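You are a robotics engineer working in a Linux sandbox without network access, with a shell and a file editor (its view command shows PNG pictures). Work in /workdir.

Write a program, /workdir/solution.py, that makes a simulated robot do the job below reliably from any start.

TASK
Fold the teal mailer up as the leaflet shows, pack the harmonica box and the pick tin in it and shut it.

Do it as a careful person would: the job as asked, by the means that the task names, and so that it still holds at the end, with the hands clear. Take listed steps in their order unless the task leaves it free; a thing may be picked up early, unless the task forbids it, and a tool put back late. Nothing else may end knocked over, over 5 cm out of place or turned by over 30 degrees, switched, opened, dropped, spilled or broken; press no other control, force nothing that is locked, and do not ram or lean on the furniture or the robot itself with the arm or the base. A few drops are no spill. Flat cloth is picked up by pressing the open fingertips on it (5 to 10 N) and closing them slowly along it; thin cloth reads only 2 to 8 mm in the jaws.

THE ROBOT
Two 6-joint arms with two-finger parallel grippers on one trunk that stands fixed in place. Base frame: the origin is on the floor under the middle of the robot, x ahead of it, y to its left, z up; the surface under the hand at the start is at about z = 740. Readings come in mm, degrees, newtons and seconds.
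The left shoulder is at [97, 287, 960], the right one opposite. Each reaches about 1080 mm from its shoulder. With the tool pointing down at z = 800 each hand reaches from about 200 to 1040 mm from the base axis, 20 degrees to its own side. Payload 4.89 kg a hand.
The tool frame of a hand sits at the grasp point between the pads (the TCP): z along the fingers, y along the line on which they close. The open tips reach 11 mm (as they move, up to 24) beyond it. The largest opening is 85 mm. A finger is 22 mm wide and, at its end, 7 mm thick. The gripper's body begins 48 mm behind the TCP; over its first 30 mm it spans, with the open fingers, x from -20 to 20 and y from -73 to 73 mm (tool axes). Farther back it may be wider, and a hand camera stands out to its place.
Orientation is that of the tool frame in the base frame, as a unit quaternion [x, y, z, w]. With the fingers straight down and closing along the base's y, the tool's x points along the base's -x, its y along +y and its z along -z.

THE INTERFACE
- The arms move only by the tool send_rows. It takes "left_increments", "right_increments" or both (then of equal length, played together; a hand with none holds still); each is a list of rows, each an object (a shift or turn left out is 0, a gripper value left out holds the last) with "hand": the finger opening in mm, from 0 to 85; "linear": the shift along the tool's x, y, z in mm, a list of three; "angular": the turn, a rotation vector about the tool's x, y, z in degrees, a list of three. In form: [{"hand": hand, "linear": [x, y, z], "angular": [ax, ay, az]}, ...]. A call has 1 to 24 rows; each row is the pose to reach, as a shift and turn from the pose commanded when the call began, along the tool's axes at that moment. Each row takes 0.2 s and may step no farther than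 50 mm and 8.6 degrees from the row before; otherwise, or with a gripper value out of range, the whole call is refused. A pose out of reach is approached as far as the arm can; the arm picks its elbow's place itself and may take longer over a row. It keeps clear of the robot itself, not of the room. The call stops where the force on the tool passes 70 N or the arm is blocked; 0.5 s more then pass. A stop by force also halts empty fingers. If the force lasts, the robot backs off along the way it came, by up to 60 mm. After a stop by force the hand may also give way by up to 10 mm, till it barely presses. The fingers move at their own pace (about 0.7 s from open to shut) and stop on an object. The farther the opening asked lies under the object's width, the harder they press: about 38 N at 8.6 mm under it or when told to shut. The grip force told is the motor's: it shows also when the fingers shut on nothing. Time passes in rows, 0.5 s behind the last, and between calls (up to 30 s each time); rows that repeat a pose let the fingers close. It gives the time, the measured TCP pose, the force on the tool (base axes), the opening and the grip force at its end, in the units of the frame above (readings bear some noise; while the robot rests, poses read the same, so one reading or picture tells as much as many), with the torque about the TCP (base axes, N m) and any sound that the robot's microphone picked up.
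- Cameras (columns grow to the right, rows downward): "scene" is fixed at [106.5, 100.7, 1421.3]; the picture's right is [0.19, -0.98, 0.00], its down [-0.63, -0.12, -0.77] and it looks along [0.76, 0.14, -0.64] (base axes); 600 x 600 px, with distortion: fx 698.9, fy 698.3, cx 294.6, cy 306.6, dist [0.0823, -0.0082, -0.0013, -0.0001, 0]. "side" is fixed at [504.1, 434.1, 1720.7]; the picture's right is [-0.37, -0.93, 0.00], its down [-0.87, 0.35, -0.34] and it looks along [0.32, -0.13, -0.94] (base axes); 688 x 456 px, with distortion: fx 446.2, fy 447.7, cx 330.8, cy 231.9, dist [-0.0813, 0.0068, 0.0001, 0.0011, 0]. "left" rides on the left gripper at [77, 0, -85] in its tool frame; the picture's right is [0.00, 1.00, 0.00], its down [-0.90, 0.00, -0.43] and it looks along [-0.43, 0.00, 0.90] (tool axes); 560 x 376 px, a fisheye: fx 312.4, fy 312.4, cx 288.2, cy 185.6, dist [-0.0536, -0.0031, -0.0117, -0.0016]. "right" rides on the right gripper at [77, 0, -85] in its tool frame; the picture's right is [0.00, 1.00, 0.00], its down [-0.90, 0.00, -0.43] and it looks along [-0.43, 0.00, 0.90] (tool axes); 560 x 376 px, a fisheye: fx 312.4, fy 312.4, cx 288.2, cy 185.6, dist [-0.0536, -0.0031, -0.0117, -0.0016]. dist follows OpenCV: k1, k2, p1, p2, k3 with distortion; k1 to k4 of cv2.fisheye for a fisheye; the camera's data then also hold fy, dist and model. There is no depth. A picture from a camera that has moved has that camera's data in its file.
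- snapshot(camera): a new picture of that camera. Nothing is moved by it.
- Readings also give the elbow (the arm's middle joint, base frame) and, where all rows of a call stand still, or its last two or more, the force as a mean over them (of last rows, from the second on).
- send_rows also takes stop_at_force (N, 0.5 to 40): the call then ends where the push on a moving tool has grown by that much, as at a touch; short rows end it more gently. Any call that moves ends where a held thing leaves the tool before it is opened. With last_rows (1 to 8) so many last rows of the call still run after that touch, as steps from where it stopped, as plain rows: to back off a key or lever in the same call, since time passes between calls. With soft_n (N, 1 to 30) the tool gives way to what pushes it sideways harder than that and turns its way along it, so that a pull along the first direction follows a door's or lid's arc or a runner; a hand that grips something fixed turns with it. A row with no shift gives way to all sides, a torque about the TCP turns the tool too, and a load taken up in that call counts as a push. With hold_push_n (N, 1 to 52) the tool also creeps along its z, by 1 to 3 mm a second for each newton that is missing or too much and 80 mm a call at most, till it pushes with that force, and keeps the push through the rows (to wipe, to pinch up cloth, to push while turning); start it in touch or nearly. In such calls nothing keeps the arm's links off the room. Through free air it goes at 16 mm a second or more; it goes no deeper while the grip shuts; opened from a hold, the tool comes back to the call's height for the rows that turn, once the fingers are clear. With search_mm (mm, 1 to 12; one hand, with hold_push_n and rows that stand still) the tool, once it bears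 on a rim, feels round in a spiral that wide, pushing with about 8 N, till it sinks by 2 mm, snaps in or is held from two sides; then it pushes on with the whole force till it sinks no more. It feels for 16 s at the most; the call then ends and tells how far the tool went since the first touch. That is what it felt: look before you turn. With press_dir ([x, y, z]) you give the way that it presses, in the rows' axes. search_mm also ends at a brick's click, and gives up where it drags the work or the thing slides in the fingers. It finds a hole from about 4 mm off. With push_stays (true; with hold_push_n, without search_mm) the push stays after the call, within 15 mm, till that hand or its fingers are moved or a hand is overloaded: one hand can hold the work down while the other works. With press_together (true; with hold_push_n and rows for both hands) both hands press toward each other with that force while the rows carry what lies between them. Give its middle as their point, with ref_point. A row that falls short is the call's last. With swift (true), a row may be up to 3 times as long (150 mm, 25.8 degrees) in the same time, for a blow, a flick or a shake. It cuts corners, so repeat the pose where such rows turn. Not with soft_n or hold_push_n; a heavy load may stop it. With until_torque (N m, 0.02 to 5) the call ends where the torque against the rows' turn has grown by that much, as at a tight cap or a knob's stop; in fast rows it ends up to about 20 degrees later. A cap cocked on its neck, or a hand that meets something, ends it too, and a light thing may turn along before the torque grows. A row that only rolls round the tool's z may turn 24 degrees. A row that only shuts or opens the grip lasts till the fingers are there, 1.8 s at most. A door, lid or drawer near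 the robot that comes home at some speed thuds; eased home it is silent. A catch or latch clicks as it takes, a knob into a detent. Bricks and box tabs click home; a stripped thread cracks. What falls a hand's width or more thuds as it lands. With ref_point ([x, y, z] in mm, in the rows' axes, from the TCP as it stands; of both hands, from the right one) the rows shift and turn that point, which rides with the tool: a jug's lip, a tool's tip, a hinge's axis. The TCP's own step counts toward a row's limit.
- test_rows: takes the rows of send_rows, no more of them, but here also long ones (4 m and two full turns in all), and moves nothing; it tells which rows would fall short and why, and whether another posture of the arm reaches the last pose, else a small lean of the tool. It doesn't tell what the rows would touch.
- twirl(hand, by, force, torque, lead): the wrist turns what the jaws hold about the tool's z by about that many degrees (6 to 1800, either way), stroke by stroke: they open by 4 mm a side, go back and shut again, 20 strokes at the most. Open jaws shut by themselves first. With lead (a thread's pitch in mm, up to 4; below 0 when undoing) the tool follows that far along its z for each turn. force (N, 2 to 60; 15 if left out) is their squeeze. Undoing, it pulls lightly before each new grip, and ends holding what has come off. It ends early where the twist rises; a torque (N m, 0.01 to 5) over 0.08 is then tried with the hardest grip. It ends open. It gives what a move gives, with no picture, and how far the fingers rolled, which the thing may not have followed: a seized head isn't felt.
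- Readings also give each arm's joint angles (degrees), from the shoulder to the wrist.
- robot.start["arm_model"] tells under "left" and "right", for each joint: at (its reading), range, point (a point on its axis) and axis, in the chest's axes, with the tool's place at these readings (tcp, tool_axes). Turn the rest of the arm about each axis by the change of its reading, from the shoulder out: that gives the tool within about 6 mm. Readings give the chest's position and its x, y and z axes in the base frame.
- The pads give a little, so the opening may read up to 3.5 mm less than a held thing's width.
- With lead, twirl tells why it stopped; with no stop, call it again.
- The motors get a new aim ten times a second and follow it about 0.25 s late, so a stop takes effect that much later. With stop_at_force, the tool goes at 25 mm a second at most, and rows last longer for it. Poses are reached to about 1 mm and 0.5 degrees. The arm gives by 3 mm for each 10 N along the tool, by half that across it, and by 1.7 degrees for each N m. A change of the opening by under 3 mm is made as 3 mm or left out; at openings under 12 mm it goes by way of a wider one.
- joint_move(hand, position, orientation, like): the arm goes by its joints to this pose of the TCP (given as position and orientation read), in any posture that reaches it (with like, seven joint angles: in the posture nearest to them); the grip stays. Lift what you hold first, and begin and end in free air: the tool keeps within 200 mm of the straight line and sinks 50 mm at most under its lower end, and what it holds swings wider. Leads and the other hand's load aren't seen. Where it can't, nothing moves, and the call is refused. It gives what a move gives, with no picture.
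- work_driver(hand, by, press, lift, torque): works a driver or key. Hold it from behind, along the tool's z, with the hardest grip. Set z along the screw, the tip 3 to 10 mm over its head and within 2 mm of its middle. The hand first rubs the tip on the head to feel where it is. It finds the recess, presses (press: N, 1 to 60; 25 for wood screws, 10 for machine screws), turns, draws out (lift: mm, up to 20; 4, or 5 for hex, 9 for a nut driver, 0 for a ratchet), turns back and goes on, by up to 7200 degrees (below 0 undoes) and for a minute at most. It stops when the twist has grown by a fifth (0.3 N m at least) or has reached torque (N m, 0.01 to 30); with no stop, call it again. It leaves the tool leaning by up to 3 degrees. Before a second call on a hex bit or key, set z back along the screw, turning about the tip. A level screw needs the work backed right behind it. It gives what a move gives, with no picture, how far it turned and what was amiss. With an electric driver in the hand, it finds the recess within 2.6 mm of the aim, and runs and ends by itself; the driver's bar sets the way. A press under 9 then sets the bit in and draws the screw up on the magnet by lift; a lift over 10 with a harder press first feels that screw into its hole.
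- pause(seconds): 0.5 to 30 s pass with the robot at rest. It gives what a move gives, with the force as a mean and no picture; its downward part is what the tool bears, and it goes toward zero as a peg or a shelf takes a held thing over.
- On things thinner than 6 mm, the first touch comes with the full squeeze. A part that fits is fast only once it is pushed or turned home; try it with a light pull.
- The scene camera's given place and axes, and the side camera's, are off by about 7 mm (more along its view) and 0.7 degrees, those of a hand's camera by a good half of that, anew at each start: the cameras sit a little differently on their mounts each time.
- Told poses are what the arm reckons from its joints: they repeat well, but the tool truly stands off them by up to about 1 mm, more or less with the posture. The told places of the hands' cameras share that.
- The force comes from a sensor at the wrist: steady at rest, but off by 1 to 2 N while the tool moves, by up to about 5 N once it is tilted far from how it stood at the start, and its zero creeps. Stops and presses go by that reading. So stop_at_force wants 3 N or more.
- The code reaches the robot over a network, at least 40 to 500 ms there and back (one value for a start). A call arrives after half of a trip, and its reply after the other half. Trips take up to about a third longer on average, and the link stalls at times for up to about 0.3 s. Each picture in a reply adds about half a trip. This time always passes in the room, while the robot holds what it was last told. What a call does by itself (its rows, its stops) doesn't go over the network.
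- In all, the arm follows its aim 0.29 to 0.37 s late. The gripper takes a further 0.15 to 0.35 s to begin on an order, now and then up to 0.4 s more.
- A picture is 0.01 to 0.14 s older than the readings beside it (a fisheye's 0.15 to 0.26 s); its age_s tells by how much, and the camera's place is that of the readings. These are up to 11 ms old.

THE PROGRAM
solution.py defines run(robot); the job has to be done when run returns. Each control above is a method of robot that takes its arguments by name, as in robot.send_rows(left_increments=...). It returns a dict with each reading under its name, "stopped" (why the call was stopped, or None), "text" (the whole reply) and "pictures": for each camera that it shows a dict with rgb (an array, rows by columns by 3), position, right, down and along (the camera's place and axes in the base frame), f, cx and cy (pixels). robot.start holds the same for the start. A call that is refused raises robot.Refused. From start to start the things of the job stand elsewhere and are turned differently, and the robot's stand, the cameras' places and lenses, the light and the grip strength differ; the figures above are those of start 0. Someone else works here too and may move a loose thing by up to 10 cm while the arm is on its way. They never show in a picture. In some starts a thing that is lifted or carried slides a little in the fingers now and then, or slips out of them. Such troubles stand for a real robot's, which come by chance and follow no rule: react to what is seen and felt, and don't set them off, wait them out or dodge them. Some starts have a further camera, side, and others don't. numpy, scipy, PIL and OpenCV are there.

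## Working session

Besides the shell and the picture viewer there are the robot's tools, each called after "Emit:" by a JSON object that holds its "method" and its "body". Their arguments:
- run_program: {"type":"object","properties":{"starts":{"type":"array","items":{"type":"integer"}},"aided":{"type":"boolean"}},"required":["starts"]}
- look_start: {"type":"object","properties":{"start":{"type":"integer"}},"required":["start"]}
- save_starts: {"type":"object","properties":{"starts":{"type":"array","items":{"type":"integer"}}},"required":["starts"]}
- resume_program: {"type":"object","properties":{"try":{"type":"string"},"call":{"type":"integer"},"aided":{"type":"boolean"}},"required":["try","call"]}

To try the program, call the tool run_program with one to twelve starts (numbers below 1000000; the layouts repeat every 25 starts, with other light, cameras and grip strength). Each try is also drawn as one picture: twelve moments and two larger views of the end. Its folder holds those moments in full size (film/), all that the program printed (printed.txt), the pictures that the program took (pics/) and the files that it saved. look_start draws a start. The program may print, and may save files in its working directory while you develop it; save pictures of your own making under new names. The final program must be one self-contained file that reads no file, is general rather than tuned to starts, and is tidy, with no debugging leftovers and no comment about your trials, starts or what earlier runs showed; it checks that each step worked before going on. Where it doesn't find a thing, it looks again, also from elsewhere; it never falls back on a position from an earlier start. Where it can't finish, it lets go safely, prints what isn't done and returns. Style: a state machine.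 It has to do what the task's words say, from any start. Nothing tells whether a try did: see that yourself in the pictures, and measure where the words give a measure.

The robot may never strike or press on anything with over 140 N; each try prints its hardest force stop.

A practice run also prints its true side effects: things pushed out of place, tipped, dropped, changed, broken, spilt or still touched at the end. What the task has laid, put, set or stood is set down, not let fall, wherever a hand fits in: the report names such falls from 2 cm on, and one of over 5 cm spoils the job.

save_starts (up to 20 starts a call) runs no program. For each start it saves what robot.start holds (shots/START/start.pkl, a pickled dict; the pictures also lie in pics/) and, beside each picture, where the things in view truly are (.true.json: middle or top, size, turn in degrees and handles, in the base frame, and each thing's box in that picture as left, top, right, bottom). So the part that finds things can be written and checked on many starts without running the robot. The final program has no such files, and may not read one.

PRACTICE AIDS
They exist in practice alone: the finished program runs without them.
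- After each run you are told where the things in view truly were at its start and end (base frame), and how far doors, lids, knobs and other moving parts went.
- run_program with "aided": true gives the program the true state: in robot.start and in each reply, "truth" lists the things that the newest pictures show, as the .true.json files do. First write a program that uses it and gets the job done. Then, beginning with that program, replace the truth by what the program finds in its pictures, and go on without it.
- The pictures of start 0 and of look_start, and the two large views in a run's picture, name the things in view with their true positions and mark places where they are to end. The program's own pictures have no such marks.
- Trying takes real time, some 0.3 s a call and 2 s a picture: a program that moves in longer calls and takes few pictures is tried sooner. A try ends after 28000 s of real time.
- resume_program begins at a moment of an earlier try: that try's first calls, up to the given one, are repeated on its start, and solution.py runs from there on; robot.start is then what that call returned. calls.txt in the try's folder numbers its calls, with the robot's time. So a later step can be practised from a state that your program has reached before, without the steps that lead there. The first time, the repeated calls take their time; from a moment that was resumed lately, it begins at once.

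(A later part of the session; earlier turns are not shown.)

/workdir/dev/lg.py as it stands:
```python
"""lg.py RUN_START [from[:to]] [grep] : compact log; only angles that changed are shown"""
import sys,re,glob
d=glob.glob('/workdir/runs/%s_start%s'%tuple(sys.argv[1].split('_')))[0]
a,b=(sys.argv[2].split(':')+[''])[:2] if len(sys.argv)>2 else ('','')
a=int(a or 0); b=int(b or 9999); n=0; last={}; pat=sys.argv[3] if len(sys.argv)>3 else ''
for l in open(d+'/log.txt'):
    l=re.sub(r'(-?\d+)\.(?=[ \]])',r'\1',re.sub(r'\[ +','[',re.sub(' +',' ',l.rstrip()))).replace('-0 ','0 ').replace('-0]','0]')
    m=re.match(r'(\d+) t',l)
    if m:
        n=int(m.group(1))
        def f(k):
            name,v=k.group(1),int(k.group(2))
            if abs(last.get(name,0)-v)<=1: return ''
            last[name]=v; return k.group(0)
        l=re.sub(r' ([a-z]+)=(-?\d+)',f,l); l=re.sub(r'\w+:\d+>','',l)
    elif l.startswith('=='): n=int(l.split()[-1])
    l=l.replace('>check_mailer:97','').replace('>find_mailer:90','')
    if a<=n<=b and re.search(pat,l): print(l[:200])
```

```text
truly, parts that move: teal mailer right front ear turns from 90 (shut) to 0 (open) degrees: -0 at the start, -0 to 89.8 on the way, 89.4 at the end; teal mailer right inner wall turns from 90 (shut) to 0 (open) degrees: -0 at the start, -0 to 109.7 on the way, 97.6 at the end; teal mailer right wall top turns from 90 (shut) to 0 (open) degrees: -0 at the start, -0 to 99.6 on the way, 81.7 at the end; teal mailer right outer wall turns from 90 (shut) to 0 (open) degrees: -0 at the start, -0 to 90.3 on the way, 89.6 at the end; teal mailer front wall turns from 90 (shut) to 0 (open) degrees: 0 at the start, -0.1 to 90.3 on the way, 90.3 at the end; teal mailer back wall turns from 90 (shut) to 0 (open) degrees: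 -0 at the start, -0 to 90.1 on the way, 89.9 at the end; teal mailer left back ear turns from 90 (shut) to 0 (open) degrees: 0 at the start, 0 to 89.8 on the way, 89.4 at the end; teal mailer right back ear turns from 90 (shut) to 0 (open) degrees: 0 at the start, 0 to 89.8 on the way, 89.4 at the end
Traceback (most recent call last):
  File "solution.py", line 1439, in run
    j.run()
    ~~~~~^^
  File "solution.py", line 766, in run
    state = state()
  File "solution.py", line 1400, in g
    try: return f(j)
                ~^^^
  File "solution.py", line 1273, in fetch_item
    item, hand, _ = self.packing
    ^^^^^^^^^^^^^
TypeError: cannot unpack non-iterable method object

start 107: the program crashed; ended at 324 s after 188 calls; force stops 0; side effects: none; picture: runs/031_start107/film.png
truly, at the start (base frame, mm): teal mailer middle [792.0, 269.0, 741.0], turned 176.0 degrees; harmonica box middle [1024.0, 490.0, 750.0], turned 144.0 degrees; teal mailer inside top [792.0, 265.0, 743.0], turned 176.0 degrees; pick tin middle [624.0, 24.0, 748.0], turned 55.0 degrees; teal mailer right front ear middle [698.0, 350.0, 741.0], turned to -0.0 degrees (shut 90.0, open 0.0); teal mailer right inner wall middle [612.0, 281.0, 741.0], turned to -0.0 degrees (shut 90.0, open 0.0); teal mailer right wall top middle [645.0, 279.0, 741.0], turned to -0.0 degrees (shut 90.0, open 0.0); yellow patch plug middle [689.0, -103.0, 747.0], turned -43.0 degrees; teal mailer right outer wall middle [679.0, 277.0, 741.0], turned to -0.0 degrees (shut 90.0, open 0.0); teal mailer front wall middle [797.0, 345.0, 741.0], turned to 0.0 degrees (shut 90.0, open 0.0); yellow patch lead middle [616.0, -205.0, 743.0]; yellow patch plug middle [717.0, -131.0, 747.0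], turned -43.0 degrees; blue patch plug middle [746.0, -159.0, 747.0], turned -43.0 degrees; teal mailer right lid wing middle [689.0, 126.0, 741.0], turned to 0.0 degrees (shut 90.0, open 0.0); teal mailer tuck flap middle [778.0, 49.0, 741.0], turned to -0.0 degrees (shut 90.0, open 0.0); blue patch lead middle [673.0, -261.0, 743.0]
truly, at the end (base frame, mm): teal mailer middle [638.0, 93.0, 741.0], turned -82.0 degrees; harmonica box middle [1024.0, 490.0, 750.0], turned 144.0 degrees; teal mailer inside top [642.0, 93.0, 743.0], turned -82.0 degrees; pick tin middle [510.0, -114.0, 748.0], turned 70.0 degrees; teal mailer tuck flap middle [701.0, 101.0, 906.0], turned to 56.9 degrees (shut 90.0, open 0.0); teal mailer left lid wing middle [671.0, 165.0, 851.0], turned to 103.5 degrees (shut 90.0, open 0.0); teal mailer right lid wing middle [689.0, 31.0, 851.0], turned to 101.0 degrees (shut 90.0, open 0.0); teal mailer lid middle [699.0, 101.0, 843.0], turned to -22.4 degrees (shut 90.0, open 0.0); teal mailer left wall top middle [627.0, 172.0, 803.0], turned to 83.5 degrees (shut 90.0, open 0.0); teal mailer right wall top middle [649.0, 13.0, 803.0], turned to 82.3 degrees (shut 90.0, open 0.0); teal mailer left back ear middle [652.0, 175.0, 770.0], turned to 89.4 degrees (shut 90.0, open 0.0); teal mailer left outer wall middle [626.0, 175.0, 772.0], turned to 89.6 degrees (shut 90.0, open 0.0); teal mailer left inner wall middle [627.0, 168.0, 774.0], turned to 95.8 degrees (shut 90.0, open 0.0); teal mailer right outer wall middle [649.0, 10.0, 772.0], turned to 89.6 degrees (shut 90.0, open 0.0); teal mailer right back ear middle [674.0, 17.0, 770.0], turned to 89.4 degrees (shut 90.0, open 0.0); teal mailer right inner wall middle [648.0, 17.0, 774.0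], turned to 97.0 degrees (shut 90.0, open 0.0)
truly, parts that move: teal mailer right front ear turns from 90 (shut) to 0 (open) degrees: -0 at the start, -0 to 93.4 on the way, 89.4 at the end; teal mailer right inner wall turns from 90 (shut) to 0 (open) degrees: -0 at the start, -0 to 109.6 on the way, 97 at the end; teal mailer right wall top turns from 90 (shut) to 0 (open) degrees: -0 at the start, -0 to 100 on the way, 82.3 at the end; teal mailer right outer wall turns from 90 (shut) to 0 (open) degrees: -0 at the start, -0 to 90.4 on the way, 89.6 at the end; teal mailer front wall turns from 90 (shut) to 0 (open) degrees: 0 at the start, -0.5 to 90.2 on the way, 90.1 at the end; teal mailer right lid wing turns from 90 (shut) to 0 (open) degrees: 0 at the start, 0 to 172 on the way, 101 at the end; teal mailer tuck flap turns from 90 (shut) to 0 (open) degrees: -0 at the start, -0 to 62.9 on the way, 56.9 at the end; teal mailer back wall turns from 90 (shut) to 0 (open) degrees: -0 at the start, -0 to 89.9 on the way, 89.9 at the end
raise side: the mailer has shifted in the fingers
Traceback (most recent call last):
  File "solution.py", line 1439, in run
    j.run()
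    ~~~~~^^
  File "solution.py", line 766, in run
    state = state()
  File "solution.py", line 1400, in g
    try: return f(j)
                ~^^^
  File "solution.py", line 1273, in fetch_item
    item, hand, _ = self.packing
    ^^^^^^^^^^^^^
TypeError: cannot unpack non-iterable method object

start 109: the program crashed; ended at 311 s after 194 calls; force stops 1, the hardest at 85 N; side effects: none; picture: runs/031_start109/film.png
truly, at the start (base frame, mm): teal mailer middle [801.0, 291.0, 741.0], turned -85.0 degrees; harmonica box middle [1051.0, 517.0, 750.0], turned 70.0 degrees; teal mailer inside top [805.0, 291.0, 743.0], turned -85.0 degrees; pick tin middle [576.0, 96.0, 748.0], turned -5.0 degrees; yellow patch plug middle [654.0, -68.0, 747.0], turned -43.0 degrees; yellow patch plug middle [682.0, -96.0, 747.0], turned -43.0 degrees; yellow patch lead middle [581.0, -169.0, 743.0]; blue patch plug middle [710.0, -124.0, 747.0], turned -43.0 degrees; teal mailer left front ear middle [718.0, 384.0, 741.0], turned to -0.0 degrees (shut 90.0, open 0.0); teal mailer left inner wall middle [786.0, 471.0, 741.0], turned to -0.0 degrees (shut 90.0, open 0.0); blue patch lead middle [637.0, -225.0, 743.0]; blue patch plug middle [739.0, -152.0, 747.0], turned -43.0 degrees; teal mailer left wall top middle [789.0, 438.0, 741.0], turned to -0.0 degrees (shut 90.0, open 0.0); teal mailer left outer wall middle [791.0, 404.0, 741.0], turned to -0.0 degrees (shut 90.0, open 0.0); purple patch plug middle [767.0, -181.0, 747.0], turned -43.0 degrees; teal mailer front wall middle [725.0, 285.0, 741.0], turned to 0.0 degrees (shut 90.0, open 0.0)
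truly, at the end (base frame, mm): teal mailer middle [603.0, 117.0, 742.0], turned -82.0 degrees; harmonica box middle [1051.0, 517.0, 750.0], turned 70.0 degrees; teal mailer inside top [606.0, 117.0, 743.0], turned -82.0 degrees; pick tin middle [474.0, -78.0, 748.0], turned 70.0 degrees; teal mailer left lid wing middle [637.0, 189.0, 851.0], turned to 103.5 degrees (shut 90.0, open 0.0); teal mailer tuck flap middle [668.0, 125.0, 905.0], turned to 57.0 degrees (shut 90.0, open 0.0); teal mailer right lid wing middle [655.0, 55.0, 851.0], turned to 101.4 degrees (shut 90.0, open 0.0); teal mailer lid middle [665.0, 125.0, 843.0], turned to -23.9 degrees (shut 90.0, open 0.0); teal mailer right wall top middle [613.0, 37.0, 803.0], turned to 83.2 degrees (shut 90.0, open 0.0); teal mailer left wall top middle [592.0, 196.0, 802.0], turned to 94.9 degrees (shut 90.0, open 0.0); teal mailer left back ear middle [617.0, 199.0, 770.0], turned to 89.4 degrees (shut 90.0, open 0.0); teal mailer right outer wall middle [614.0, 34.0, 772.0], turned to 89.6 degrees (shut 90.0, open 0.0); teal mailer right back ear middle [639.0, 41.0, 770.0], turned to 89.4 degrees (shut 90.0, open 0.0); teal mailer right inner wall middle [613.0, 41.0, 774.0], turned to 96.1 degrees (shut 90.0, open 0.0); teal mailer left outer wall middle [591.0, 199.0, 772.0], turned to 89.6 degrees (shut 90.0, open 0.0); teal mailer left inner wall middle [592.0, 192.0, 772.0], turned to 84.4 degrees (shut 90.0, open 0.0)
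truly, parts that move: teal mailer left front ear turns from 90 (shut) to 0 (open) degrees: -0 at the start, -0 to 89.8 on the way, 89.4 at the end; teal mailer left inner wall turns from 90 (shut) to 0 (open) degrees: -0 at the start, -0 to 105.5 on the way, 84.4 at the end; teal mailer left wall top turns from 90 (shut) to 0 (open) degrees: -0 at the start, -0 to 99.2 on the way, 94.9 at the end; teal mailer left outer wall turns from 90 (shut) to 0 (open) degrees: -0 at the start, -0 to 90.3 on the way, 89.6 at the end; teal mailer front wall turns from 90 (shut) to 0 (open) degrees: 0 at the start, -0.3 to 90.7 on the way, 90 at the end; teal mailer back wall turns from 90 (shut) to 0 (open) degrees: -0 at the start, -0 to 89.9 on the way, 89.9 at the end; teal mailer left back ear turns from 90 (shut) to 0 (open) degrees: 0 at the start, 0 to 89.8 on the way, 89.4 at the end; teal mailer right outer wall turns from 90 (shut) to 0 (open) degrees: -0 at the start, -0 to 91.8 on the way, 89.6 at the end
roll side: a move ended early (stopped in row 6 (right hand): the force on the tool passed its limit at 85 N (the readings are from after the stop); the commanded pose is now the measured one)
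raise back: the back wall does not stay up
Traceback (most recent call last):
  File "solution.py", line 1439, in run
    j.run()
    ~~~~~^^
  File "solution.py", line 766, in run
    state = state()
  File "solution.py", line 1400, in g
    try: return f(j)
                ~^^^
  File "solution.py", line 1273, in fetch_item
    item, hand, _ = self.packing
    ^^^^^^^^^^^^^
TypeError: cannot unpack non-iterable method object

start 111: the program crashed; ended at 239 s after 148 calls; force stops 0; side effects: none; picture: runs/031_start111/film.png
truly, at the start (base frame, mm): teal mailer middle [748.0, 294.0, 741.0], turned -141.0 degrees; harmonica box middle [1043.0, 561.0, 750.0], turned -22.0 degrees; teal mailer inside top [751.0, 291.0, 743.0], turned -141.0 degrees; pick tin middle [600.0, 32.0, 748.0], turned -162.0 degrees; yellow patch plug middle [689.0, -103.0, 747.0], turned -43.0 degrees; yellow patch plug middle [717.0, -131.0, 747.0], turned -43.0 degrees; yellow patch lead middle [616.0, -205.0, 743.0]; blue patch plug middle [746.0, -159.0, 747.0], turned -43.0 degrees; teal mailer right inner wall middle [608.0, 180.0, 741.0], turned to -0.0 degrees (shut 90.0, open 0.0); teal mailer right wall top middle [634.0, 200.0, 741.0], turned to -0.0 degrees (shut 90.0, open 0.0); blue patch lead middle [673.0, -261.0, 743.0]; blue patch plug middle [774.0, -188.0, 747.0], turned -43.0 degrees; teal mailer right front ear middle [624.0, 289.0, 741.0], turned to -0.0 degrees (shut 90.0, open 0.0); teal mailer right lid wing middle [770.0, 119.0, 741.0], turned to 0.0 degrees (shut 90.0, open 0.0); teal mailer right back ear middle [718.0, 174.0, 741.0], turned to 0.0 degrees (shut 90.0, open 0.0); teal mailer right outer wall middle [660.0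, 222.0, 741.0], turned to -0.0 degrees (shut 90.0, open 0.0)
truly, at the end (base frame, mm): teal mailer middle [638.0, 91.0, 741.0], turned -83.0 degrees; harmonica box middle [1043.0, 561.0, 750.0], turned -22.0 degrees; teal mailer inside top [642.0, 91.0, 743.0], turned -83.0 degrees; pick tin middle [511.0, -114.0, 748.0], turned -110.0 degrees; teal mailer left lid wing middle [673.0, 162.0, 851.0], turned to 103.6 degrees (shut 90.0, open 0.0); teal mailer tuck flap middle [703.0, 98.0, 906.0], turned to 56.7 degrees (shut 90.0, open 0.0); teal mailer right lid wing middle [689.0, 29.0, 851.0], turned to 101.1 degrees (shut 90.0, open 0.0); teal mailer lid middle [701.0, 98.0, 843.0], turned to -23.1 degrees (shut 90.0, open 0.0); teal mailer left wall top middle [629.0, 171.0, 803.0], turned to 84.6 degrees (shut 90.0, open 0.0); teal mailer right wall top middle [647.0, 11.0, 803.0], turned to 81.8 degrees (shut 90.0, open 0.0); teal mailer left back ear middle [655.0, 174.0, 770.0], turned to 89.4 degrees (shut 90.0, open 0.0); teal mailer left outer wall middle [629.0, 174.0, 772.0], turned to 89.6 degrees (shut 90.0, open 0.0); teal mailer left inner wall middle [630.0, 167.0, 773.0], turned to 94.7 degrees (shut 90.0, open 0.0); teal mailer right outer wall middle [648.0, 8.0, 772.0], turned to 89.6 degrees (shut 90.0, open 0.0); teal mailer right back ear middle [673.0, 14.0, 770.0], turned to 89.4 degrees (shut 90.0, open 0.0); teal mailer right inner wall middle [647.0, 15.0, 774.0], turned to 97.4 degrees (shut 90.0, open 0.0)
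truly, parts that move: teal mailer right inner wall turns from 90 (shut) to 0 (open) degrees: -0 at the start, -0 to 109.3 on the way, 97.4 at the end; teal mailer right wall top turns from 90 (shut) to 0 (open) degrees: -0 at the start, -0 to 100 on the way, 81.8 at the end; teal mailer right front ear turns from 90 (shut) to 0 (open) degrees: -0 at the start, -0 to 89.9 on the way, 89.4 at the end; teal mailer right lid wing turns from 90 (shut) to 0 (open) degrees: 0 at the start, 0 to 172 on the way, 101.1 at the end; teal mailer right back ear turns from 90 (shut) to 0 (open) degrees: 0 at the start, 0 to 89.9 on the way, 89.4 at the end; teal mailer right outer wall turns from 90 (shut) to 0 (open) degrees: -0 at the start, -0 to 90.4 on the way, 89.6 at the end; teal mailer back wall turns from 90 (shut) to 0 (open) degrees: -0 at the start, -0 to 90 on the way, 89.9 at the end; teal mailer lid turns from 90 (shut) to 0 (open) degrees: -0 at the start, -25.6 to 10.1 on the way, -23.1 at the end
Traceback (most recent call last):
  File "solution.py", line 1439, in run
    j.run()
    ~~~~~^^
  File "solution.py", line 766, in run
    state = state()
  File "solution.py", line 1400, in g
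    try: return f(j)
                ~^^^
  File "solution.py", line 1273, in fetch_item
    item, hand, _ = self.packing
    ^^^^^^^^^^^^^
TypeError: cannot unpack non-iterable method object

start 112: the program crashed; ended at 376 s after 182 calls; force stops 1, the hardest at 70 N; side effects: none; picture: runs/031_start112/film.png
truly, at the start (base frame, mm): teal mailer middle [762.0, 335.0, 741.0], turned -176.0 degrees; harmonica box middle [1044.0, 557.0, 750.0], turned -70.0 degrees; teal mailer inside top [762.0, 331.0, 743.0], turned -176.0 degrees; pick tin middle [575.0, 135.0, 748.0], turned 68.0 degrees; yellow patch plug middle [654.0, -68.0, 747.0], turned -43.0 degrees; yellow patch plug middle [682.0, -96.0, 747.0], turned -43.0 degrees; yellow patch lead middle [581.0, -169.0, 743.0]; blue patch plug middle [710.0, -124.0, 747.0], turned -43.0 degrees; teal mailer right inner wall middle [582.0, 321.0, 741.0], turned to -0.0 degrees (shut 90.0, open 0.0); blue patch lead middle [637.0, -225.0, 743.0]; teal mailer right front ear middle [657.0, 401.0, 741.0], turned to -0.0 degrees (shut 90.0, open 0.0); blue patch plug middle [739.0, -152.0, 747.0], turned -43.0 degrees; teal mailer right wall top middle [615.0, 324.0, 741.0], turned to -0.0 degrees (shut 90.0, open 0.0); teal mailer right outer wall middle [648.0, 326.0, 741.0], turned to -0.0 degrees (shut 90.0, open 0.0); purple patch plug middle [767.0, -181.0, 747.0], turned -43.0 degrees; teal mailer right lid wing middle [680.0, 178.0, 741.0], turned to 0.0 degrees (shut 90.0, open 0.0)
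truly, at the end (base frame, mm): teal mailer middle [610.0, 118.0, 741.0], turned -84.0 degrees; harmonica box middle [1044.0, 557.0, 750.0], turned -70.0 degrees; teal mailer inside top [614.0, 118.0, 743.0], turned -84.0 degrees; pick tin middle [475.0, -78.0, 748.0], turned 70.0 degrees; teal mailer left lid wing middle [646.0, 189.0, 851.0], turned to 103.7 degrees (shut 90.0, open 0.0); teal mailer tuck flap middle [675.0, 124.0, 905.0], turned to 57.2 degrees (shut 90.0, open 0.0); teal mailer right lid wing middle [660.0, 55.0, 851.0], turned to 102.0 degrees (shut 90.0, open 0.0); teal mailer lid middle [673.0, 124.0, 843.0], turned to -23.1 degrees (shut 90.0, open 0.0); teal mailer left wall top middle [602.0, 197.0, 802.0], turned to 94.7 degrees (shut 90.0, open 0.0); teal mailer right wall top middle [618.0, 38.0, 803.0], turned to 83.2 degrees (shut 90.0, open 0.0); teal mailer left back ear middle [628.0, 200.0, 771.0], turned to 89.4 degrees (shut 90.0, open 0.0); teal mailer left outer wall middle [601.0, 201.0, 772.0], turned to 89.6 degrees (shut 90.0, open 0.0); teal mailer left inner wall middle [602.0, 194.0, 772.0], turned to 84.6 degrees (shut 90.0, open 0.0); teal mailer right outer wall middle [618.0, 35.0, 772.0], turned to 89.6 degrees (shut 90.0, open 0.0); teal mailer right back ear middle [644.0, 41.0, 771.0], turned to 89.4 degrees (shut 90.0, open 0.0); teal mailer right inner wall middle [618.0, 42.0, 774.0], turned to 96.0 degrees (shut 90.0, open 0.0)
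truly, parts that move: teal mailer right inner wall turns from 90 (shut) to 0 (open) degrees: -0 at the start, -0 to 109.2 on the way, 96 at the end; teal mailer right front ear turns from 90 (shut) to 0 (open) degrees: -0 at the start, -0 to 90 on the way, 89.4 at the end; teal mailer right wall top turns from 90 (shut) to 0 (open) degrees: -0 at the start, -0 to 100 on the way, 83.2 at the end; teal mailer right outer wall turns from 90 (shut) to 0 (open) degrees: -0 at the start, -0 to 90.4 on the way, 89.6 at the end; teal mailer right lid wing turns from 90 (shut) to 0 (open) degrees: 0 at the start, 0 to 172 on the way, 102 at the end; teal mailer back wall turns from 90 (shut) to 0 (open) degrees: -0 at the start, -0 to 89.7 on the way, 89.6 at the end; teal mailer left back ear turns from 90 (shut) to 0 (open) degrees: 0 at the start, 0 to 89.9 on the way, 89.4 at the end; teal mailer right back ear turns from 90 (shut) to 0 (open) degrees: 0 at the start, 0 to 89.9 on the way, 89.4 at the end
raise back: the back wall does not stay up
fold wings: a move ended early (stopped in row 4 (right hand): the force on the tool passed its limit at 70 N (the readings are from after the stop); the commanded pose is now the measured one)
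Traceback (most recent call last):
  File "solution.py", line 1439, in run
    j.run()
    ~~~~~^^
  File "solution.py", line 766, in run
    state = state()
  File "solution.py", line 1400, in g
    try: return f(j)
                ~^^^
  File "solution.py", line 1273, in fetch_item
    item, hand, _ = self.packing
    ^^^^^^^^^^^^^
TypeError: cannot unpack non-iterable method object

start 114: the program crashed; ended at 248 s after 149 calls; force stops 0; side effects: none; picture: runs/031_start114/film.png
truly, at the start (base frame, mm): teal mailer middle [785.0, 345.0, 741.0], turned -142.0 degrees; harmonica box middle [1030.0, 528.0, 750.0], turned -84.0 degrees; teal mailer inside top [788.0, 342.0, 743.0], turned -142.0 degrees; pick tin middle [564.0, 127.0, 748.0], turned -85.0 degrees; yellow patch plug middle [689.0, -32.0, 747.0], turned -43.0 degrees; yellow patch lead middle [616.0, -134.0, 743.0]; yellow patch plug middle [717.0, -60.0, 747.0], turned -43.0 degrees; blue patch plug middle [746.0, -89.0, 747.0], turned -43.0 degrees; blue patch lead middle [673.0, -190.0, 743.0]; blue patch plug middle [774.0, -117.0, 747.0], turned -43.0 degrees; purple patch plug middle [802.0, -145.0, 747.0], turned -43.0 degrees; purple patch lead middle [730.0, -247.0, 743.0]; purple patch plug middle [830.0, -174.0, 747.0], turned -43.0 degrees; teal mailer right inner wall middle [643.0, 234.0, 741.0], turned to -0.0 degrees (shut 90.0, open 0.0); teal mailer right front ear middle [661.0, 343.0, 741.0], turned to -0.0 degrees (shut 90.0, open 0.0); teal mailer right lid wing middle [803.0, 170.0, 741.0], turned to 0.0 degrees (shut 90.0, open 0.0)
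truly, at the end (base frame, mm): teal mailer middle [605.0, 122.0, 741.0], turned -83.0 degrees; harmonica box middle [1030.0, 528.0, 750.0], turned -84.0 degrees; teal mailer inside top [609.0, 122.0, 743.0], turned -83.0 degrees; pick tin middle [476.0, -81.0, 748.0], turned 70.0 degrees; teal mailer left lid wing middle [640.0, 193.0, 851.0], turned to 103.5 degrees (shut 90.0, open 0.0); teal mailer tuck flap middle [671.0, 130.0, 905.0], turned to 57.3 degrees (shut 90.0, open 0.0); teal mailer right lid wing middle [657.0, 60.0, 851.0], turned to 101.6 degrees (shut 90.0, open 0.0); teal mailer lid middle [668.0, 130.0, 843.0], turned to -24.4 degrees (shut 90.0, open 0.0); teal mailer left wall top middle [595.0, 201.0, 802.0], turned to 94.7 degrees (shut 90.0, open 0.0); teal mailer right wall top middle [615.0, 42.0, 803.0], turned to 82.5 degrees (shut 90.0, open 0.0); teal mailer left back ear middle [621.0, 204.0, 770.0], turned to 89.4 degrees (shut 90.0, open 0.0); teal mailer left outer wall middle [595.0, 205.0, 772.0], turned to 89.6 degrees (shut 90.0, open 0.0); teal mailer right outer wall middle [615.0, 39.0, 772.0], turned to 89.6 degrees (shut 90.0, open 0.0); teal mailer left inner wall middle [596.0, 198.0, 772.0], turned to 84.6 degrees (shut 90.0, open 0.0); teal mailer right back ear middle [641.0, 45.0, 770.0], turned to 89.4 degrees (shut 90.0, open 0.0); teal mailer right inner wall middle [615.0, 46.0, 774.0], turned to 96.8 degrees (shut 90.0, open 0.0)
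truly, parts that move: teal mailer right inner wall turns from 90 (shut) to 0 (open) degrees: -0 at the start, -0 to 109.7 on the way, 96.8 at the end; teal mailer right front ear turns from 90 (shut) to 0 (open) degrees: -0 at the start, -0 to 90 on the way, 89.4 at the end; teal mailer right lid wing turns from 90 (shut) to 0 (open) degrees: 0 at the start, -1.5 to 172 on the way, 101.6 at the end; teal mailer back wall turns from 90 (shut) to 0 (open) degrees: -0 at the start, -0 to 90.2 on the way, 90.1 at the end; teal mailer right back ear turns from 90 (shut) to 0 (open) degrees: 0 at the start, 0 to 89.9 on the way, 89.4 at the end; teal mailer left back ear turns from 90 (shut) to 0 (open) degrees: 0 at the start, 0 to 89.8 on the way, 89.4 at the end; teal mailer lid turns from 90 (shut) to 0 (open) degrees: -0 at the start, -25.9 to 10.1 on the way, -24.4 at the end; teal mailer front wall turns from 90 (shut) to 0 (open) degrees: 0 at the start, -0.2 to 90.3 on the way, 90.3 at the end
Traceback (most recent call last):
  File "solution.py", line 1439, in run
    j.run()
    ~~~~~^^
  File "solution.py", line 766, in run
    state = state()
  File "solution.py", line 1400, in g
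    try: return f(j)
                ~^^^
  File "solution.py", line 1273, in fetch_item
    item, hand, _ = self.packing
    ^^^^^^^^^^^^^
TypeError: cannot unpack non-iterable method object

start 116: the program ran to its end; ended at 291 s after 138 calls; force stops 0; side effects: none; picture: runs/031_start116/film.png
truly, at the start (base frame, mm): teal mailer middle [725.0, 263.0, 741.0], turned 165.0 degrees; harmonica box middle [994.0, 565.0, 750.0], turned 115.0 degrees; teal mailer inside top [724.0, 259.0, 743.0], turned 165.0 degrees; pick tin middle [544.0, 81.0, 748.0], turned 148.0 degrees; yellow patch plug middle [654.0, -68.0, 747.0], turned -43.0 degrees; yellow patch plug middle [682.0, -96.0, 747.0], turned -43.0 degrees; teal mailer tuck flap middle [668.0, 49.0, 741.0], turned to -0.0 degrees (shut 90.0, open 0.0); yellow patch lead middle [581.0, -169.0, 743.0]; blue patch plug middle [710.0, -124.0, 747.0], turned -43.0 degrees; teal mailer right lid wing middle [595.0, 142.0, 741.0], turned to 0.0 degrees (shut 90.0, open 0.0); teal mailer lid middle [686.0, 117.0, 741.0], turned to -0.0 degrees (shut 90.0, open 0.0); blue patch lead middle [637.0, -225.0, 743.0]; blue patch plug middle [739.0, -152.0, 747.0], turned -43.0 degrees; teal mailer right inner wall middle [550.0, 310.0, 741.0], turned to -0.0 degrees (shut 90.0, open 0.0); purple patch plug middle [767.0, -181.0, 747.0], turned -43.0 degrees; teal mailer left lid wing middle [777.0, 94.0, 741.0], turned to 0.0 degrees (shut 90.0, open 0.0)
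truly, at the end (base frame, mm): teal mailer middle [601.0, 127.0, 741.0], turned -83.0 degrees; harmonica box middle [994.0, 565.0, 750.0], turned 115.0 degrees; teal mailer inside top [605.0, 128.0, 743.0], turned -83.0 degrees; pick tin middle [475.0, -76.0, 748.0], turned -110.0 degrees; teal mailer tuck flap middle [645.0, 133.0, 917.0], turned to 1.2 degrees (shut 90.0, open 0.0); teal mailer right lid wing middle [659.0, 40.0, 846.0], turned to -0.1 degrees (shut 90.0, open 0.0); teal mailer lid middle [648.0, 133.0, 846.0], turned to 4.5 degrees (shut 90.0, open 0.0); teal mailer right wall top middle [611.0, 48.0, 803.0], turned to 82.5 degrees (shut 90.0, open 0.0); teal mailer right front ear middle [585.0, 45.0, 771.0], turned to 89.4 degrees (shut 90.0, open 0.0); teal mailer right inner wall middle [610.0, 52.0, 774.0], turned to 96.8 degrees (shut 90.0, open 0.0); teal mailer right outer wall middle [611.0, 44.0, 772.0], turned to 89.6 degrees (shut 90.0, open 0.0); teal mailer left lid wing middle [624.0, 221.0, 845.0], turned to 36.5 degrees (shut 90.0, open 0.0); teal mailer right back ear middle [638.0, 51.0, 771.0], turned to 89.3 degrees (shut 90.0, open 0.0); teal mailer front wall middle [555.0, 122.0, 772.0], turned to 89.3 degrees (shut 90.0, open 0.0); teal mailer back wall middle [648.0, 133.0, 772.0], turned to 87.1 degrees (shut 90.0, open 0.0); teal mailer left inner wall middle [579.0, 307.0, 742.0], turned to 0.0 degrees (shut 90.0, open 0.0)
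truly, parts that move: teal mailer tuck flap turns from 90 (shut) to 0 (open) degrees: -0 at the start, -0 to 1.4 on the way, 1.2 at the end; teal mailer right lid wing turns from 90 (shut) to 0 (open) degrees: 0 at the start, -0.1 to 0.2 on the way, -0.1 at the end; teal mailer lid turns from 90 (shut) to 0 (open) degrees: -0 at the start, -0.4 to 7.9 on the way, 4.5 at the end; teal mailer right inner wall turns from 90 (shut) to 0 (open) degrees: -0 at the start, -0 to 109.4 on the way, 96.8 at the end; teal mailer left lid wing turns from 90 (shut) to 0 (open) degrees: 0 at the start, 0 to 36.5 on the way, 36.5 at the end; teal mailer back wall turns from 90 (shut) to 0 (open) degrees: -0 at the start, -0.1 to 88.3 on the way, 87.1 at the end; teal mailer right back ear turns from 90 (shut) to 0 (open) degrees: 0 at the start, 0 to 89.9 on the way, 89.3 at the end; teal mailer left back ear turns from 90 (shut) to 0 (open) degrees: 0 at the start, 0 to 91.3 on the way, 91.3 at the end
fold ears: an ear still sticks out
fold ears: an ear still sticks out
fold ears: an ear still sticks out
fold ears: an ear still sticks out
Not done: folding the mailer, packing the pick tin, packing the harmonica box, shutting the lid
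t=291 f=89 b=87 l=4 t=1 lfe=94 lbe=91 lw=36 lo=0 lt=-0 li=0 rfe=89 rbe=89 rw=-0 ro=90 rt=82 ri=97

start 118: the program crashed; ended at 320 s after 153 calls; force stops 0; side effects: none; picture: runs/031_start118/film.png
truly, at the start (base frame, mm): teal mailer middle [749.0, 309.0, 741.0], turned -150.0 degrees; harmonica box middle [1027.0, 500.0, 750.0], turned -8.0 degrees; teal mailer inside top [751.0, 306.0, 743.0], turned -150.0 degrees; pick tin middle [641.0, 118.0, 748.0], turned 5.0 degrees; yellow patch plug middle [654.0, -68.0, 747.0], turned -43.0 degrees; yellow patch plug middle [682.0, -96.0, 747.0], turned -43.0 degrees; yellow patch lead middle [581.0, -169.0, 743.0]; blue patch plug middle [710.0, -124.0, 747.0], turned -43.0 degrees; blue patch lead middle [637.0, -225.0, 743.0]; blue patch plug middle [739.0, -152.0, 747.0], turned -43.0 degrees; teal mailer right front ear middle [626.0, 324.0, 741.0], turned to -0.0 degrees (shut 90.0, open 0.0); teal mailer front wall middle [711.0, 375.0, 741.0], turned to 0.0 degrees (shut 90.0, open 0.0); purple patch plug middle [767.0, -181.0, 747.0], turned -43.0 degrees; teal mailer right lid wing middle [742.0, 132.0, 741.0], turned to 0.0 degrees (shut 90.0, open 0.0); purple patch lead middle [694.0, -282.0, 743.0]; teal mailer right inner wall middle [592.0, 219.0, 741.0], turned to -0.0 degrees (shut 90.0, open 0.0)
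truly, at the end (base frame, mm): teal mailer middle [602.0, 128.0, 741.0], turned -81.0 degrees; harmonica box middle [1027.0, 500.0, 750.0], turned -8.0 degrees; teal mailer inside top [606.0, 128.0, 743.0], turned -81.0 degrees; pick tin middle [474.0, -78.0, 748.0], turned 70.0 degrees; teal mailer tuck flap middle [667.0, 138.0, 905.0], turned to 57.3 degrees (shut 90.0, open 0.0); teal mailer left lid wing middle [634.0, 200.0, 851.0], turned to 103.6 degrees (shut 90.0, open 0.0); teal mailer right lid wing middle [656.0, 68.0, 851.0], turned to 101.4 degrees (shut 90.0, open 0.0); teal mailer lid middle [665.0, 138.0, 843.0], turned to -23.5 degrees (shut 90.0, open 0.0); teal mailer left wall top middle [589.0, 207.0, 803.0], turned to 85.5 degrees (shut 90.0, open 0.0); teal mailer right wall top middle [615.0, 48.0, 803.0], turned to 82.7 degrees (shut 90.0, open 0.0); teal mailer left back ear middle [615.0, 211.0, 770.0], turned to 89.4 degrees (shut 90.0, open 0.0); teal mailer left outer wall middle [589.0, 210.0, 772.0], turned to 89.6 degrees (shut 90.0, open 0.0); teal mailer left inner wall middle [590.0, 203.0, 773.0], turned to 93.8 degrees (shut 90.0, open 0.0); teal mailer right outer wall middle [615.0, 45.0, 772.0], turned to 89.6 degrees (shut 90.0, open 0.0); teal mailer right inner wall middle [614.0, 52.0, 774.0], turned to 96.6 degrees (shut 90.0, open 0.0); teal mailer right back ear middle [640.0, 53.0, 770.0], turned to 89.4 degrees (shut 90.0, open 0.0)
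truly, parts that move: teal mailer right front ear turns from 90 (shut) to 0 (open) degrees: -0 at the start, -0 to 89.9 on the way, 89.4 at the end; teal mailer front wall turns from 90 (shut) to 0 (open) degrees: 0 at the start, -0.1 to 90.3 on the way, 90.2 at the end; teal mailer right lid wing turns from 90 (shut) to 0 (open) degrees: 0 at the start, 0 to 172 on the way, 101.4 at the end; teal mailer right inner wall turns from 90 (shut) to 0 (open) degrees: -0 at the start, -0 to 109.3 on the way, 96.6 at the end; teal mailer back wall turns from 90 (shut) to 0 (open) degrees: -0 at the start, -0 to 90 on the way, 89.8 at the end; teal mailer right back ear turns from 90 (shut) to 0 (open) degrees: 0 at the start, 0 to 89.9 on the way, 89.4 at the end; teal mailer lid turns from 90 (shut) to 0 (open) degrees: -0 at the start, -25.5 to 9.4 on the way, -23.5 at the end; teal mailer left back ear turns from 90 (shut) to 0 (open) degrees: 0 at the start, 0 to 89.8 on the way, 89.4 at the end
Traceback (most recent call last):
  File "solution.py", line 1439, in run
    j.run()
    ~~~~~^^
  File "solution.py", line 766, in run
    state = state()
  File "solution.py", line 1400, in g
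    try: return f(j)
                ~^^^
  File "solution.py", line 1273, in fetch_item
    item, hand, _ = self.packing
    ^^^^^^^^^^^^^
TypeError: cannot unpack non-iterable method object

start 119: the program crashed; ended at 288 s after 161 calls; force stops 0; side effects: none; picture: runs/031_start119/film.png
truly, at the start (base frame, mm): teal mailer middle [804.0, 291.0, 741.0], turned 176.0 degrees; harmonica box middle [990.0, 546.0, 750.0], turned -160.0 degrees; teal mailer inside top [803.0, 287.0, 743.0], turned 176.0 degrees; pick tin middle [551.0, 68.0, 748.0], turned -90.0 degrees; yellow patch plug middle [654.0, -68.0, 747.0], turned -43.0 degrees; yellow patch plug middle [682.0, -96.0, 747.0], turned -43.0 degrees; teal mailer right lid wing middle [700.0, 147.0, 741.0], turned to 0.0 degrees (shut 90.0, open 0.0); yellow patch lead middle [581.0, -169.0, 743.0]; blue patch plug middle [710.0, -124.0, 747.0], turned -43.0 degrees; teal mailer tuck flap middle [790.0, 70.0, 741.0], turned to -0.0 degrees (shut 90.0, open 0.0); teal mailer right back ear middle [700.0, 223.0, 741.0], turned to 0.0 degrees (shut 90.0, open 0.0); blue patch plug middle [739.0, -152.0, 747.0], turned -43.0 degrees; teal mailer lid middle [794.0, 140.0, 741.0], turned to -0.0 degrees (shut 90.0, open 0.0); blue patch lead middle [637.0, -225.0, 743.0]; teal mailer right inner wall middle [623.0, 302.0, 741.0], turned to -0.0 degrees (shut 90.0, open 0.0); teal mailer right front ear middle [709.0, 371.0, 741.0], turned to -0.0 degrees (shut 90.0, open 0.0)
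truly, at the end (base frame, mm): teal mailer middle [604.0, 126.0, 741.0], turned -82.0 degrees; harmonica box middle [990.0, 546.0, 750.0], turned -160.0 degrees; teal mailer inside top [608.0, 126.0, 743.0], turned -82.0 degrees; pick tin middle [475.0, -79.0, 748.0], turned 70.0 degrees; teal mailer tuck flap middle [666.0, 135.0, 906.0], turned to 56.9 degrees (shut 90.0, open 0.0); teal mailer left lid wing middle [636.0, 198.0, 851.0], turned to 103.5 degrees (shut 90.0, open 0.0); teal mailer right lid wing middle [655.0, 65.0, 851.0], turned to 101.0 degrees (shut 90.0, open 0.0); teal mailer lid middle [666.0, 135.0, 843.0], turned to -21.9 degrees (shut 90.0, open 0.0); teal mailer left wall top middle [593.0, 205.0, 803.0], turned to 81.7 degrees (shut 90.0, open 0.0); teal mailer right wall top middle [616.0, 46.0, 803.0], turned to 82.2 degrees (shut 90.0, open 0.0); teal mailer left back ear middle [618.0, 209.0, 770.0], turned to 89.4 degrees (shut 90.0, open 0.0); teal mailer left outer wall middle [592.0, 208.0, 772.0], turned to 89.6 degrees (shut 90.0, open 0.0); teal mailer left inner wall middle [593.0, 201.0, 774.0], turned to 97.6 degrees (shut 90.0, open 0.0); teal mailer right outer wall middle [617.0, 43.0, 772.0], turned to 89.6 degrees (shut 90.0, open 0.0); teal mailer right inner wall middle [616.0, 50.0, 774.0], turned to 97.0 degrees (shut 90.0, open 0.0); teal mailer right back ear middle [642.0, 50.0, 770.0], turned to 89.4 degrees (shut 90.0, open 0.0)
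truly, parts that move: teal mailer right lid wing turns from 90 (shut) to 0 (open) degrees: 0 at the start, -1 to 172 on the way, 101 at the end; teal mailer tuck flap turns from 90 (shut) to 0 (open) degrees: -0 at the start, -0 to 62.4 on the way, 56.9 at the end; teal mailer right back ear turns from 90 (shut) to 0 (open) degrees: 0 at the start, 0 to 89.7 on the way, 89.4 at the end; teal mailer lid turns from 90 (shut) to 0 (open) degrees: -0 at the start, -24.9 to 7.5 on the way, -21.9 at the end; teal mailer right inner wall turns from 90 (shut) to 0 (open) degrees: -0 at the start, -0 to 107.7 on the way, 97 at the end; teal mailer right front ear turns from 90 (shut) to 0 (open) degrees: -0 at the start, -0 to 89.7 on the way, 89.4 at the end; teal mailer back wall turns from 90 (shut) to 0 (open) degrees: -0 at the start, -0 to 90 on the way, 90 at the end; teal mailer left back ear turns from 90 (shut) to 0 (open) degrees: 0 at the start, 0 to 89.8 on the way, 89.4 at the end
Traceback (most recent call last):
  File "solution.py", line 1439, in run
    j.run()
    ~~~~~^^
  File "solution.py", line 766, in run
    state = state()
  File "solution.py", line 1400, in g
    try: return f(j)
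                ~^^^
  File "solution.py", line 1273, in fetch_item
    item, hand, _ = self.packing
    ^^^^^^^^^^^^^
TypeError: cannot unpack non-iterable method object

start 120: the program crashed; ended at 248 s after 148 calls; force stops 0; side effects: none; picture: runs/031_start120/film.png
truly, at the start (base frame, mm): teal mailer middle [768.0, 379.0, 741.0], turned -136.0 degrees; harmonica box middle [1035.0, 511.0, 750.0], turned 167.0 degrees; teal mailer inside top [771.0, 376.0, 743.0], turned -136.0 degrees; pick tin middle [597.0, 65.0, 748.0], turned -120.0 degrees; yellow patch plug middle [654.0, -68.0, 747.0], turned -43.0 degrees; yellow patch plug middle [682.0, -96.0, 747.0], turned -43.0 degrees; teal mailer right front ear middle [645.0, 363.0, 741.0], turned to -0.0 degrees (shut 90.0, open 0.0); yellow patch lead middle [581.0, -169.0, 743.0]; blue patch plug middle [710.0, -124.0, 747.0], turned -43.0 degrees; teal mailer right inner wall middle [638.0, 253.0, 741.0], turned to -0.0 degrees (shut 90.0, open 0.0); teal mailer right wall top middle [662.0, 276.0, 741.0], turned to -0.0 degrees (shut 90.0, open 0.0); teal mailer front wall middle [716.0, 433.0, 741.0], turned to 0.0 degrees (shut 90.0, open 0.0); teal mailer right outer wall middle [686.0, 299.0, 741.0], turned to -0.0 degrees (shut 90.0, open 0.0); blue patch plug middle [739.0, -152.0, 747.0], turned -43.0 degrees; blue patch lead middle [637.0, -225.0, 743.0]; purple patch plug middle [767.0, -181.0, 747.0], turned -43.0 degrees
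truly, at the end (base frame, mm): teal mailer middle [602.0, 127.0, 741.0], turned -82.0 degrees; harmonica box middle [1035.0, 511.0, 750.0], turned 167.0 degrees; teal mailer inside top [606.0, 128.0, 743.0], turned -82.0 degrees; pick tin middle [475.0, -79.0, 748.0], turned -110.0 degrees; teal mailer tuck flap middle [666.0, 137.0, 906.0], turned to 57.0 degrees (shut 90.0, open 0.0); teal mailer left lid wing middle [635.0, 200.0, 851.0], turned to 103.6 degrees (shut 90.0, open 0.0); teal mailer right lid wing middle [654.0, 66.0, 851.0], turned to 101.1 degrees (shut 90.0, open 0.0); teal mailer lid middle [664.0, 136.0, 843.0], turned to -22.9 degrees (shut 90.0, open 0.0); teal mailer left wall top middle [591.0, 207.0, 803.0], turned to 83.4 degrees (shut 90.0, open 0.0); teal mailer right wall top middle [614.0, 48.0, 803.0], turned to 81.6 degrees (shut 90.0, open 0.0); teal mailer left back ear middle [616.0, 210.0, 770.0], turned to 89.4 degrees (shut 90.0, open 0.0); teal mailer left outer wall middle [590.0, 210.0, 772.0], turned to 89.6 degrees (shut 90.0, open 0.0); teal mailer left inner wall middle [591.0, 203.0, 774.0], turned to 95.9 degrees (shut 90.0, open 0.0); teal mailer right outer wall middle [615.0, 45.0, 772.0], turned to 89.6 degrees (shut 90.0, open 0.0); teal mailer right inner wall middle [613.0, 52.0, 774.0], turned to 97.7 degrees (shut 90.0, open 0.0); teal mailer right back ear middle [640.0, 52.0, 770.0], turned to 89.4 degrees (shut 90.0, open 0.0)
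truly, parts that move: teal mailer right front ear turns from 90 (shut) to 0 (open) degrees: -0 at the start, -0 to 89.7 on the way, 89.4 at the end; teal mailer right inner wall turns from 90 (shut) to 0 (open) degrees: -0 at the start, -0 to 110 on the way, 97.7 at the end; teal mailer right wall top turns from 90 (shut) to 0 (open) degrees: -0 at the start, -0 to 99.1 on the way, 81.6 at the end; teal mailer front wall turns from 90 (shut) to 0 (open) degrees: 0 at the start, -0.1 to 90.1 on the way, 90.1 at the end; teal mailer right outer wall turns from 90 (shut) to 0 (open) degrees: -0 at the start, -0 to 90.2 on the way, 89.6 at the end; teal mailer back wall turns from 90 (shut) to 0 (open) degrees: -0 at the start, -0 to 90 on the way, 90 at the end; teal mailer right back ear turns from 90 (shut) to 0 (open) degrees: 0 at the start, 0 to 89.7 on the way, 89.4 at the end; teal mailer lid turns from 90 (shut) to 0 (open) degrees: -0 at the start, -25.5 to 9.6 on the way, -22.9 at the end
Traceback (most recent call last):
  File "solution.py", line 1439, in run
    j.run()
    ~~~~~^^
  File "solution.py", line 766, in run
    state = state()
  File "solution.py", line 1400, in g
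    try: return f(j)
                ~^^^
  File "solution.py", line 1273, in fetch_item
    item, hand, _ = self.packing
    ^^^^^^^^^^^^^
TypeError: cannot unpack non-iterable method object
```

```bash
cd /workdir
python3 dev/lg.py 031_116 0:200 '==|!!|see' | cut -c1-170 | sed -n 1,60p
```

```text
== survey side 1 call 0
== park_tin side 1 call 9
 see pick tin True ['0.56', '0.93'] err[-0.5 -0.8 8 ] y-0.8 t0
 see pick tin True ['0.99'] err[-3.2 0.2 8 ] y-0.2 t0
 see pick tin True ['0.99'] err[3 -0.1 8 ] y0.2 t0
== lay_at_edge side 1 call 20
 see lay_at_edge:298>find_mailer:97 True 1.00 err[-1.4 -0.6] y0.2 moved 0.3 0.1s
 see lay_at_edge:298>find_mailer:97 True 1.00 err[-1.5 -0.2] y-0.3 moved 12.2 0.1s
 see lay_at_edge:298>find_mailer:97 True 1.00 err[-1.4 0.6] y-0.2 moved 11.2 0.1s
 see lay_at_edge:298>find_mailer:97 True 1.00 err[-1.3 1.4] y0.5 moved 7.1 0.2s
== crease_back side 1 call 42
 see crease_back:332>check_mailer:104 True 0.98 err[-1.5 1 ] y0.6 moved 0.4 0.1s
 see crease_back:345>check_mailer:104 True 1.00 err[-1.1 1.1] y-0.2 moved 0.8 b=39/40 0.3s
== fold_ears side 1 call 55
 see hold_at:182>check_mailer:104 True 0.98 err[0.6 2.3] y-0.1 moved 0.8 b=37/38 0.3s
 see fold_ears:368>check_mailer:104 True 0.98 err[1.5 1.2] y0.1 moved 1.6 rfe=85/89 rbe=56/53 0.1s
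== raise_side side 1 call 65
 see raise_side:392>check_mailer:104 True 0.97 err[0.8 1.6] y0.2 moved 1.8 ro=91/87 0.3s
== roll_side side 1 call 71
== press_tab side 1 call 80
 see press_tab:431>check_mailer:104 True 0.99 err[1.4 1.5] y0.6 moved 1.7 ro=88/90 rt=84/82 ri=96/97 0.2s
== raise_back side 1 call 86
 see hold_at:182>check_mailer:104 True 1.00 err[-0.5 2.4] y0.1 moved 1.6 b=36/37 0.2s
 see raise_back:459>check_mailer:104 True 0.98 err[-0.5 4.7] y-0.1 moved 3.9 b=86/87 l=9/8 t=2/0 0.3s
== change_hands side 1 call 96
 see hold_at:182>check_mailer:104 True 0.98 err[0.5 0.2] y-0.8 moved 0.9 b=87/87 0.2s
 see change_hands:474>check_mailer:104 True 0.98 err[-1 -0.1] y-0.7 moved 0.8 0.1s
== fold_ears side -1 call 108
 see fold_ears:368>check_mailer:104 True 0.98 err[-1 1] y-0.7 moved 1.7 lfe=-1/85 lbe=87/0 0.3s
!! SETBACK an ear still sticks out
== fold_ears side -1 call 115
 see fold_ears:368>check_mailer:104 True 0.97 err[-1.1 0.2] y-0.7 moved 1.1 lfe=-2/89 lbe=89/91 0.1s
!! SETBACK an ear still sticks out
== fold_ears side -1 call 122
 see fold_ears:368>check_mailer:104 True 0.96 err[-1.5 0.3] y-0.8 moved 1.4 lfe=-2/92 lbe=88/91 0.2s
!! SETBACK an ear still sticks out
== fold_ears side -1 call 129
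 see fold_ears:368>check_mailer:104 True 0.96 err[-1.2 0.4] y-0.7 moved 1.3 lfe=-2/94 lbe=88/91 0.1s
!! SETBACK an ear still sticks out
```

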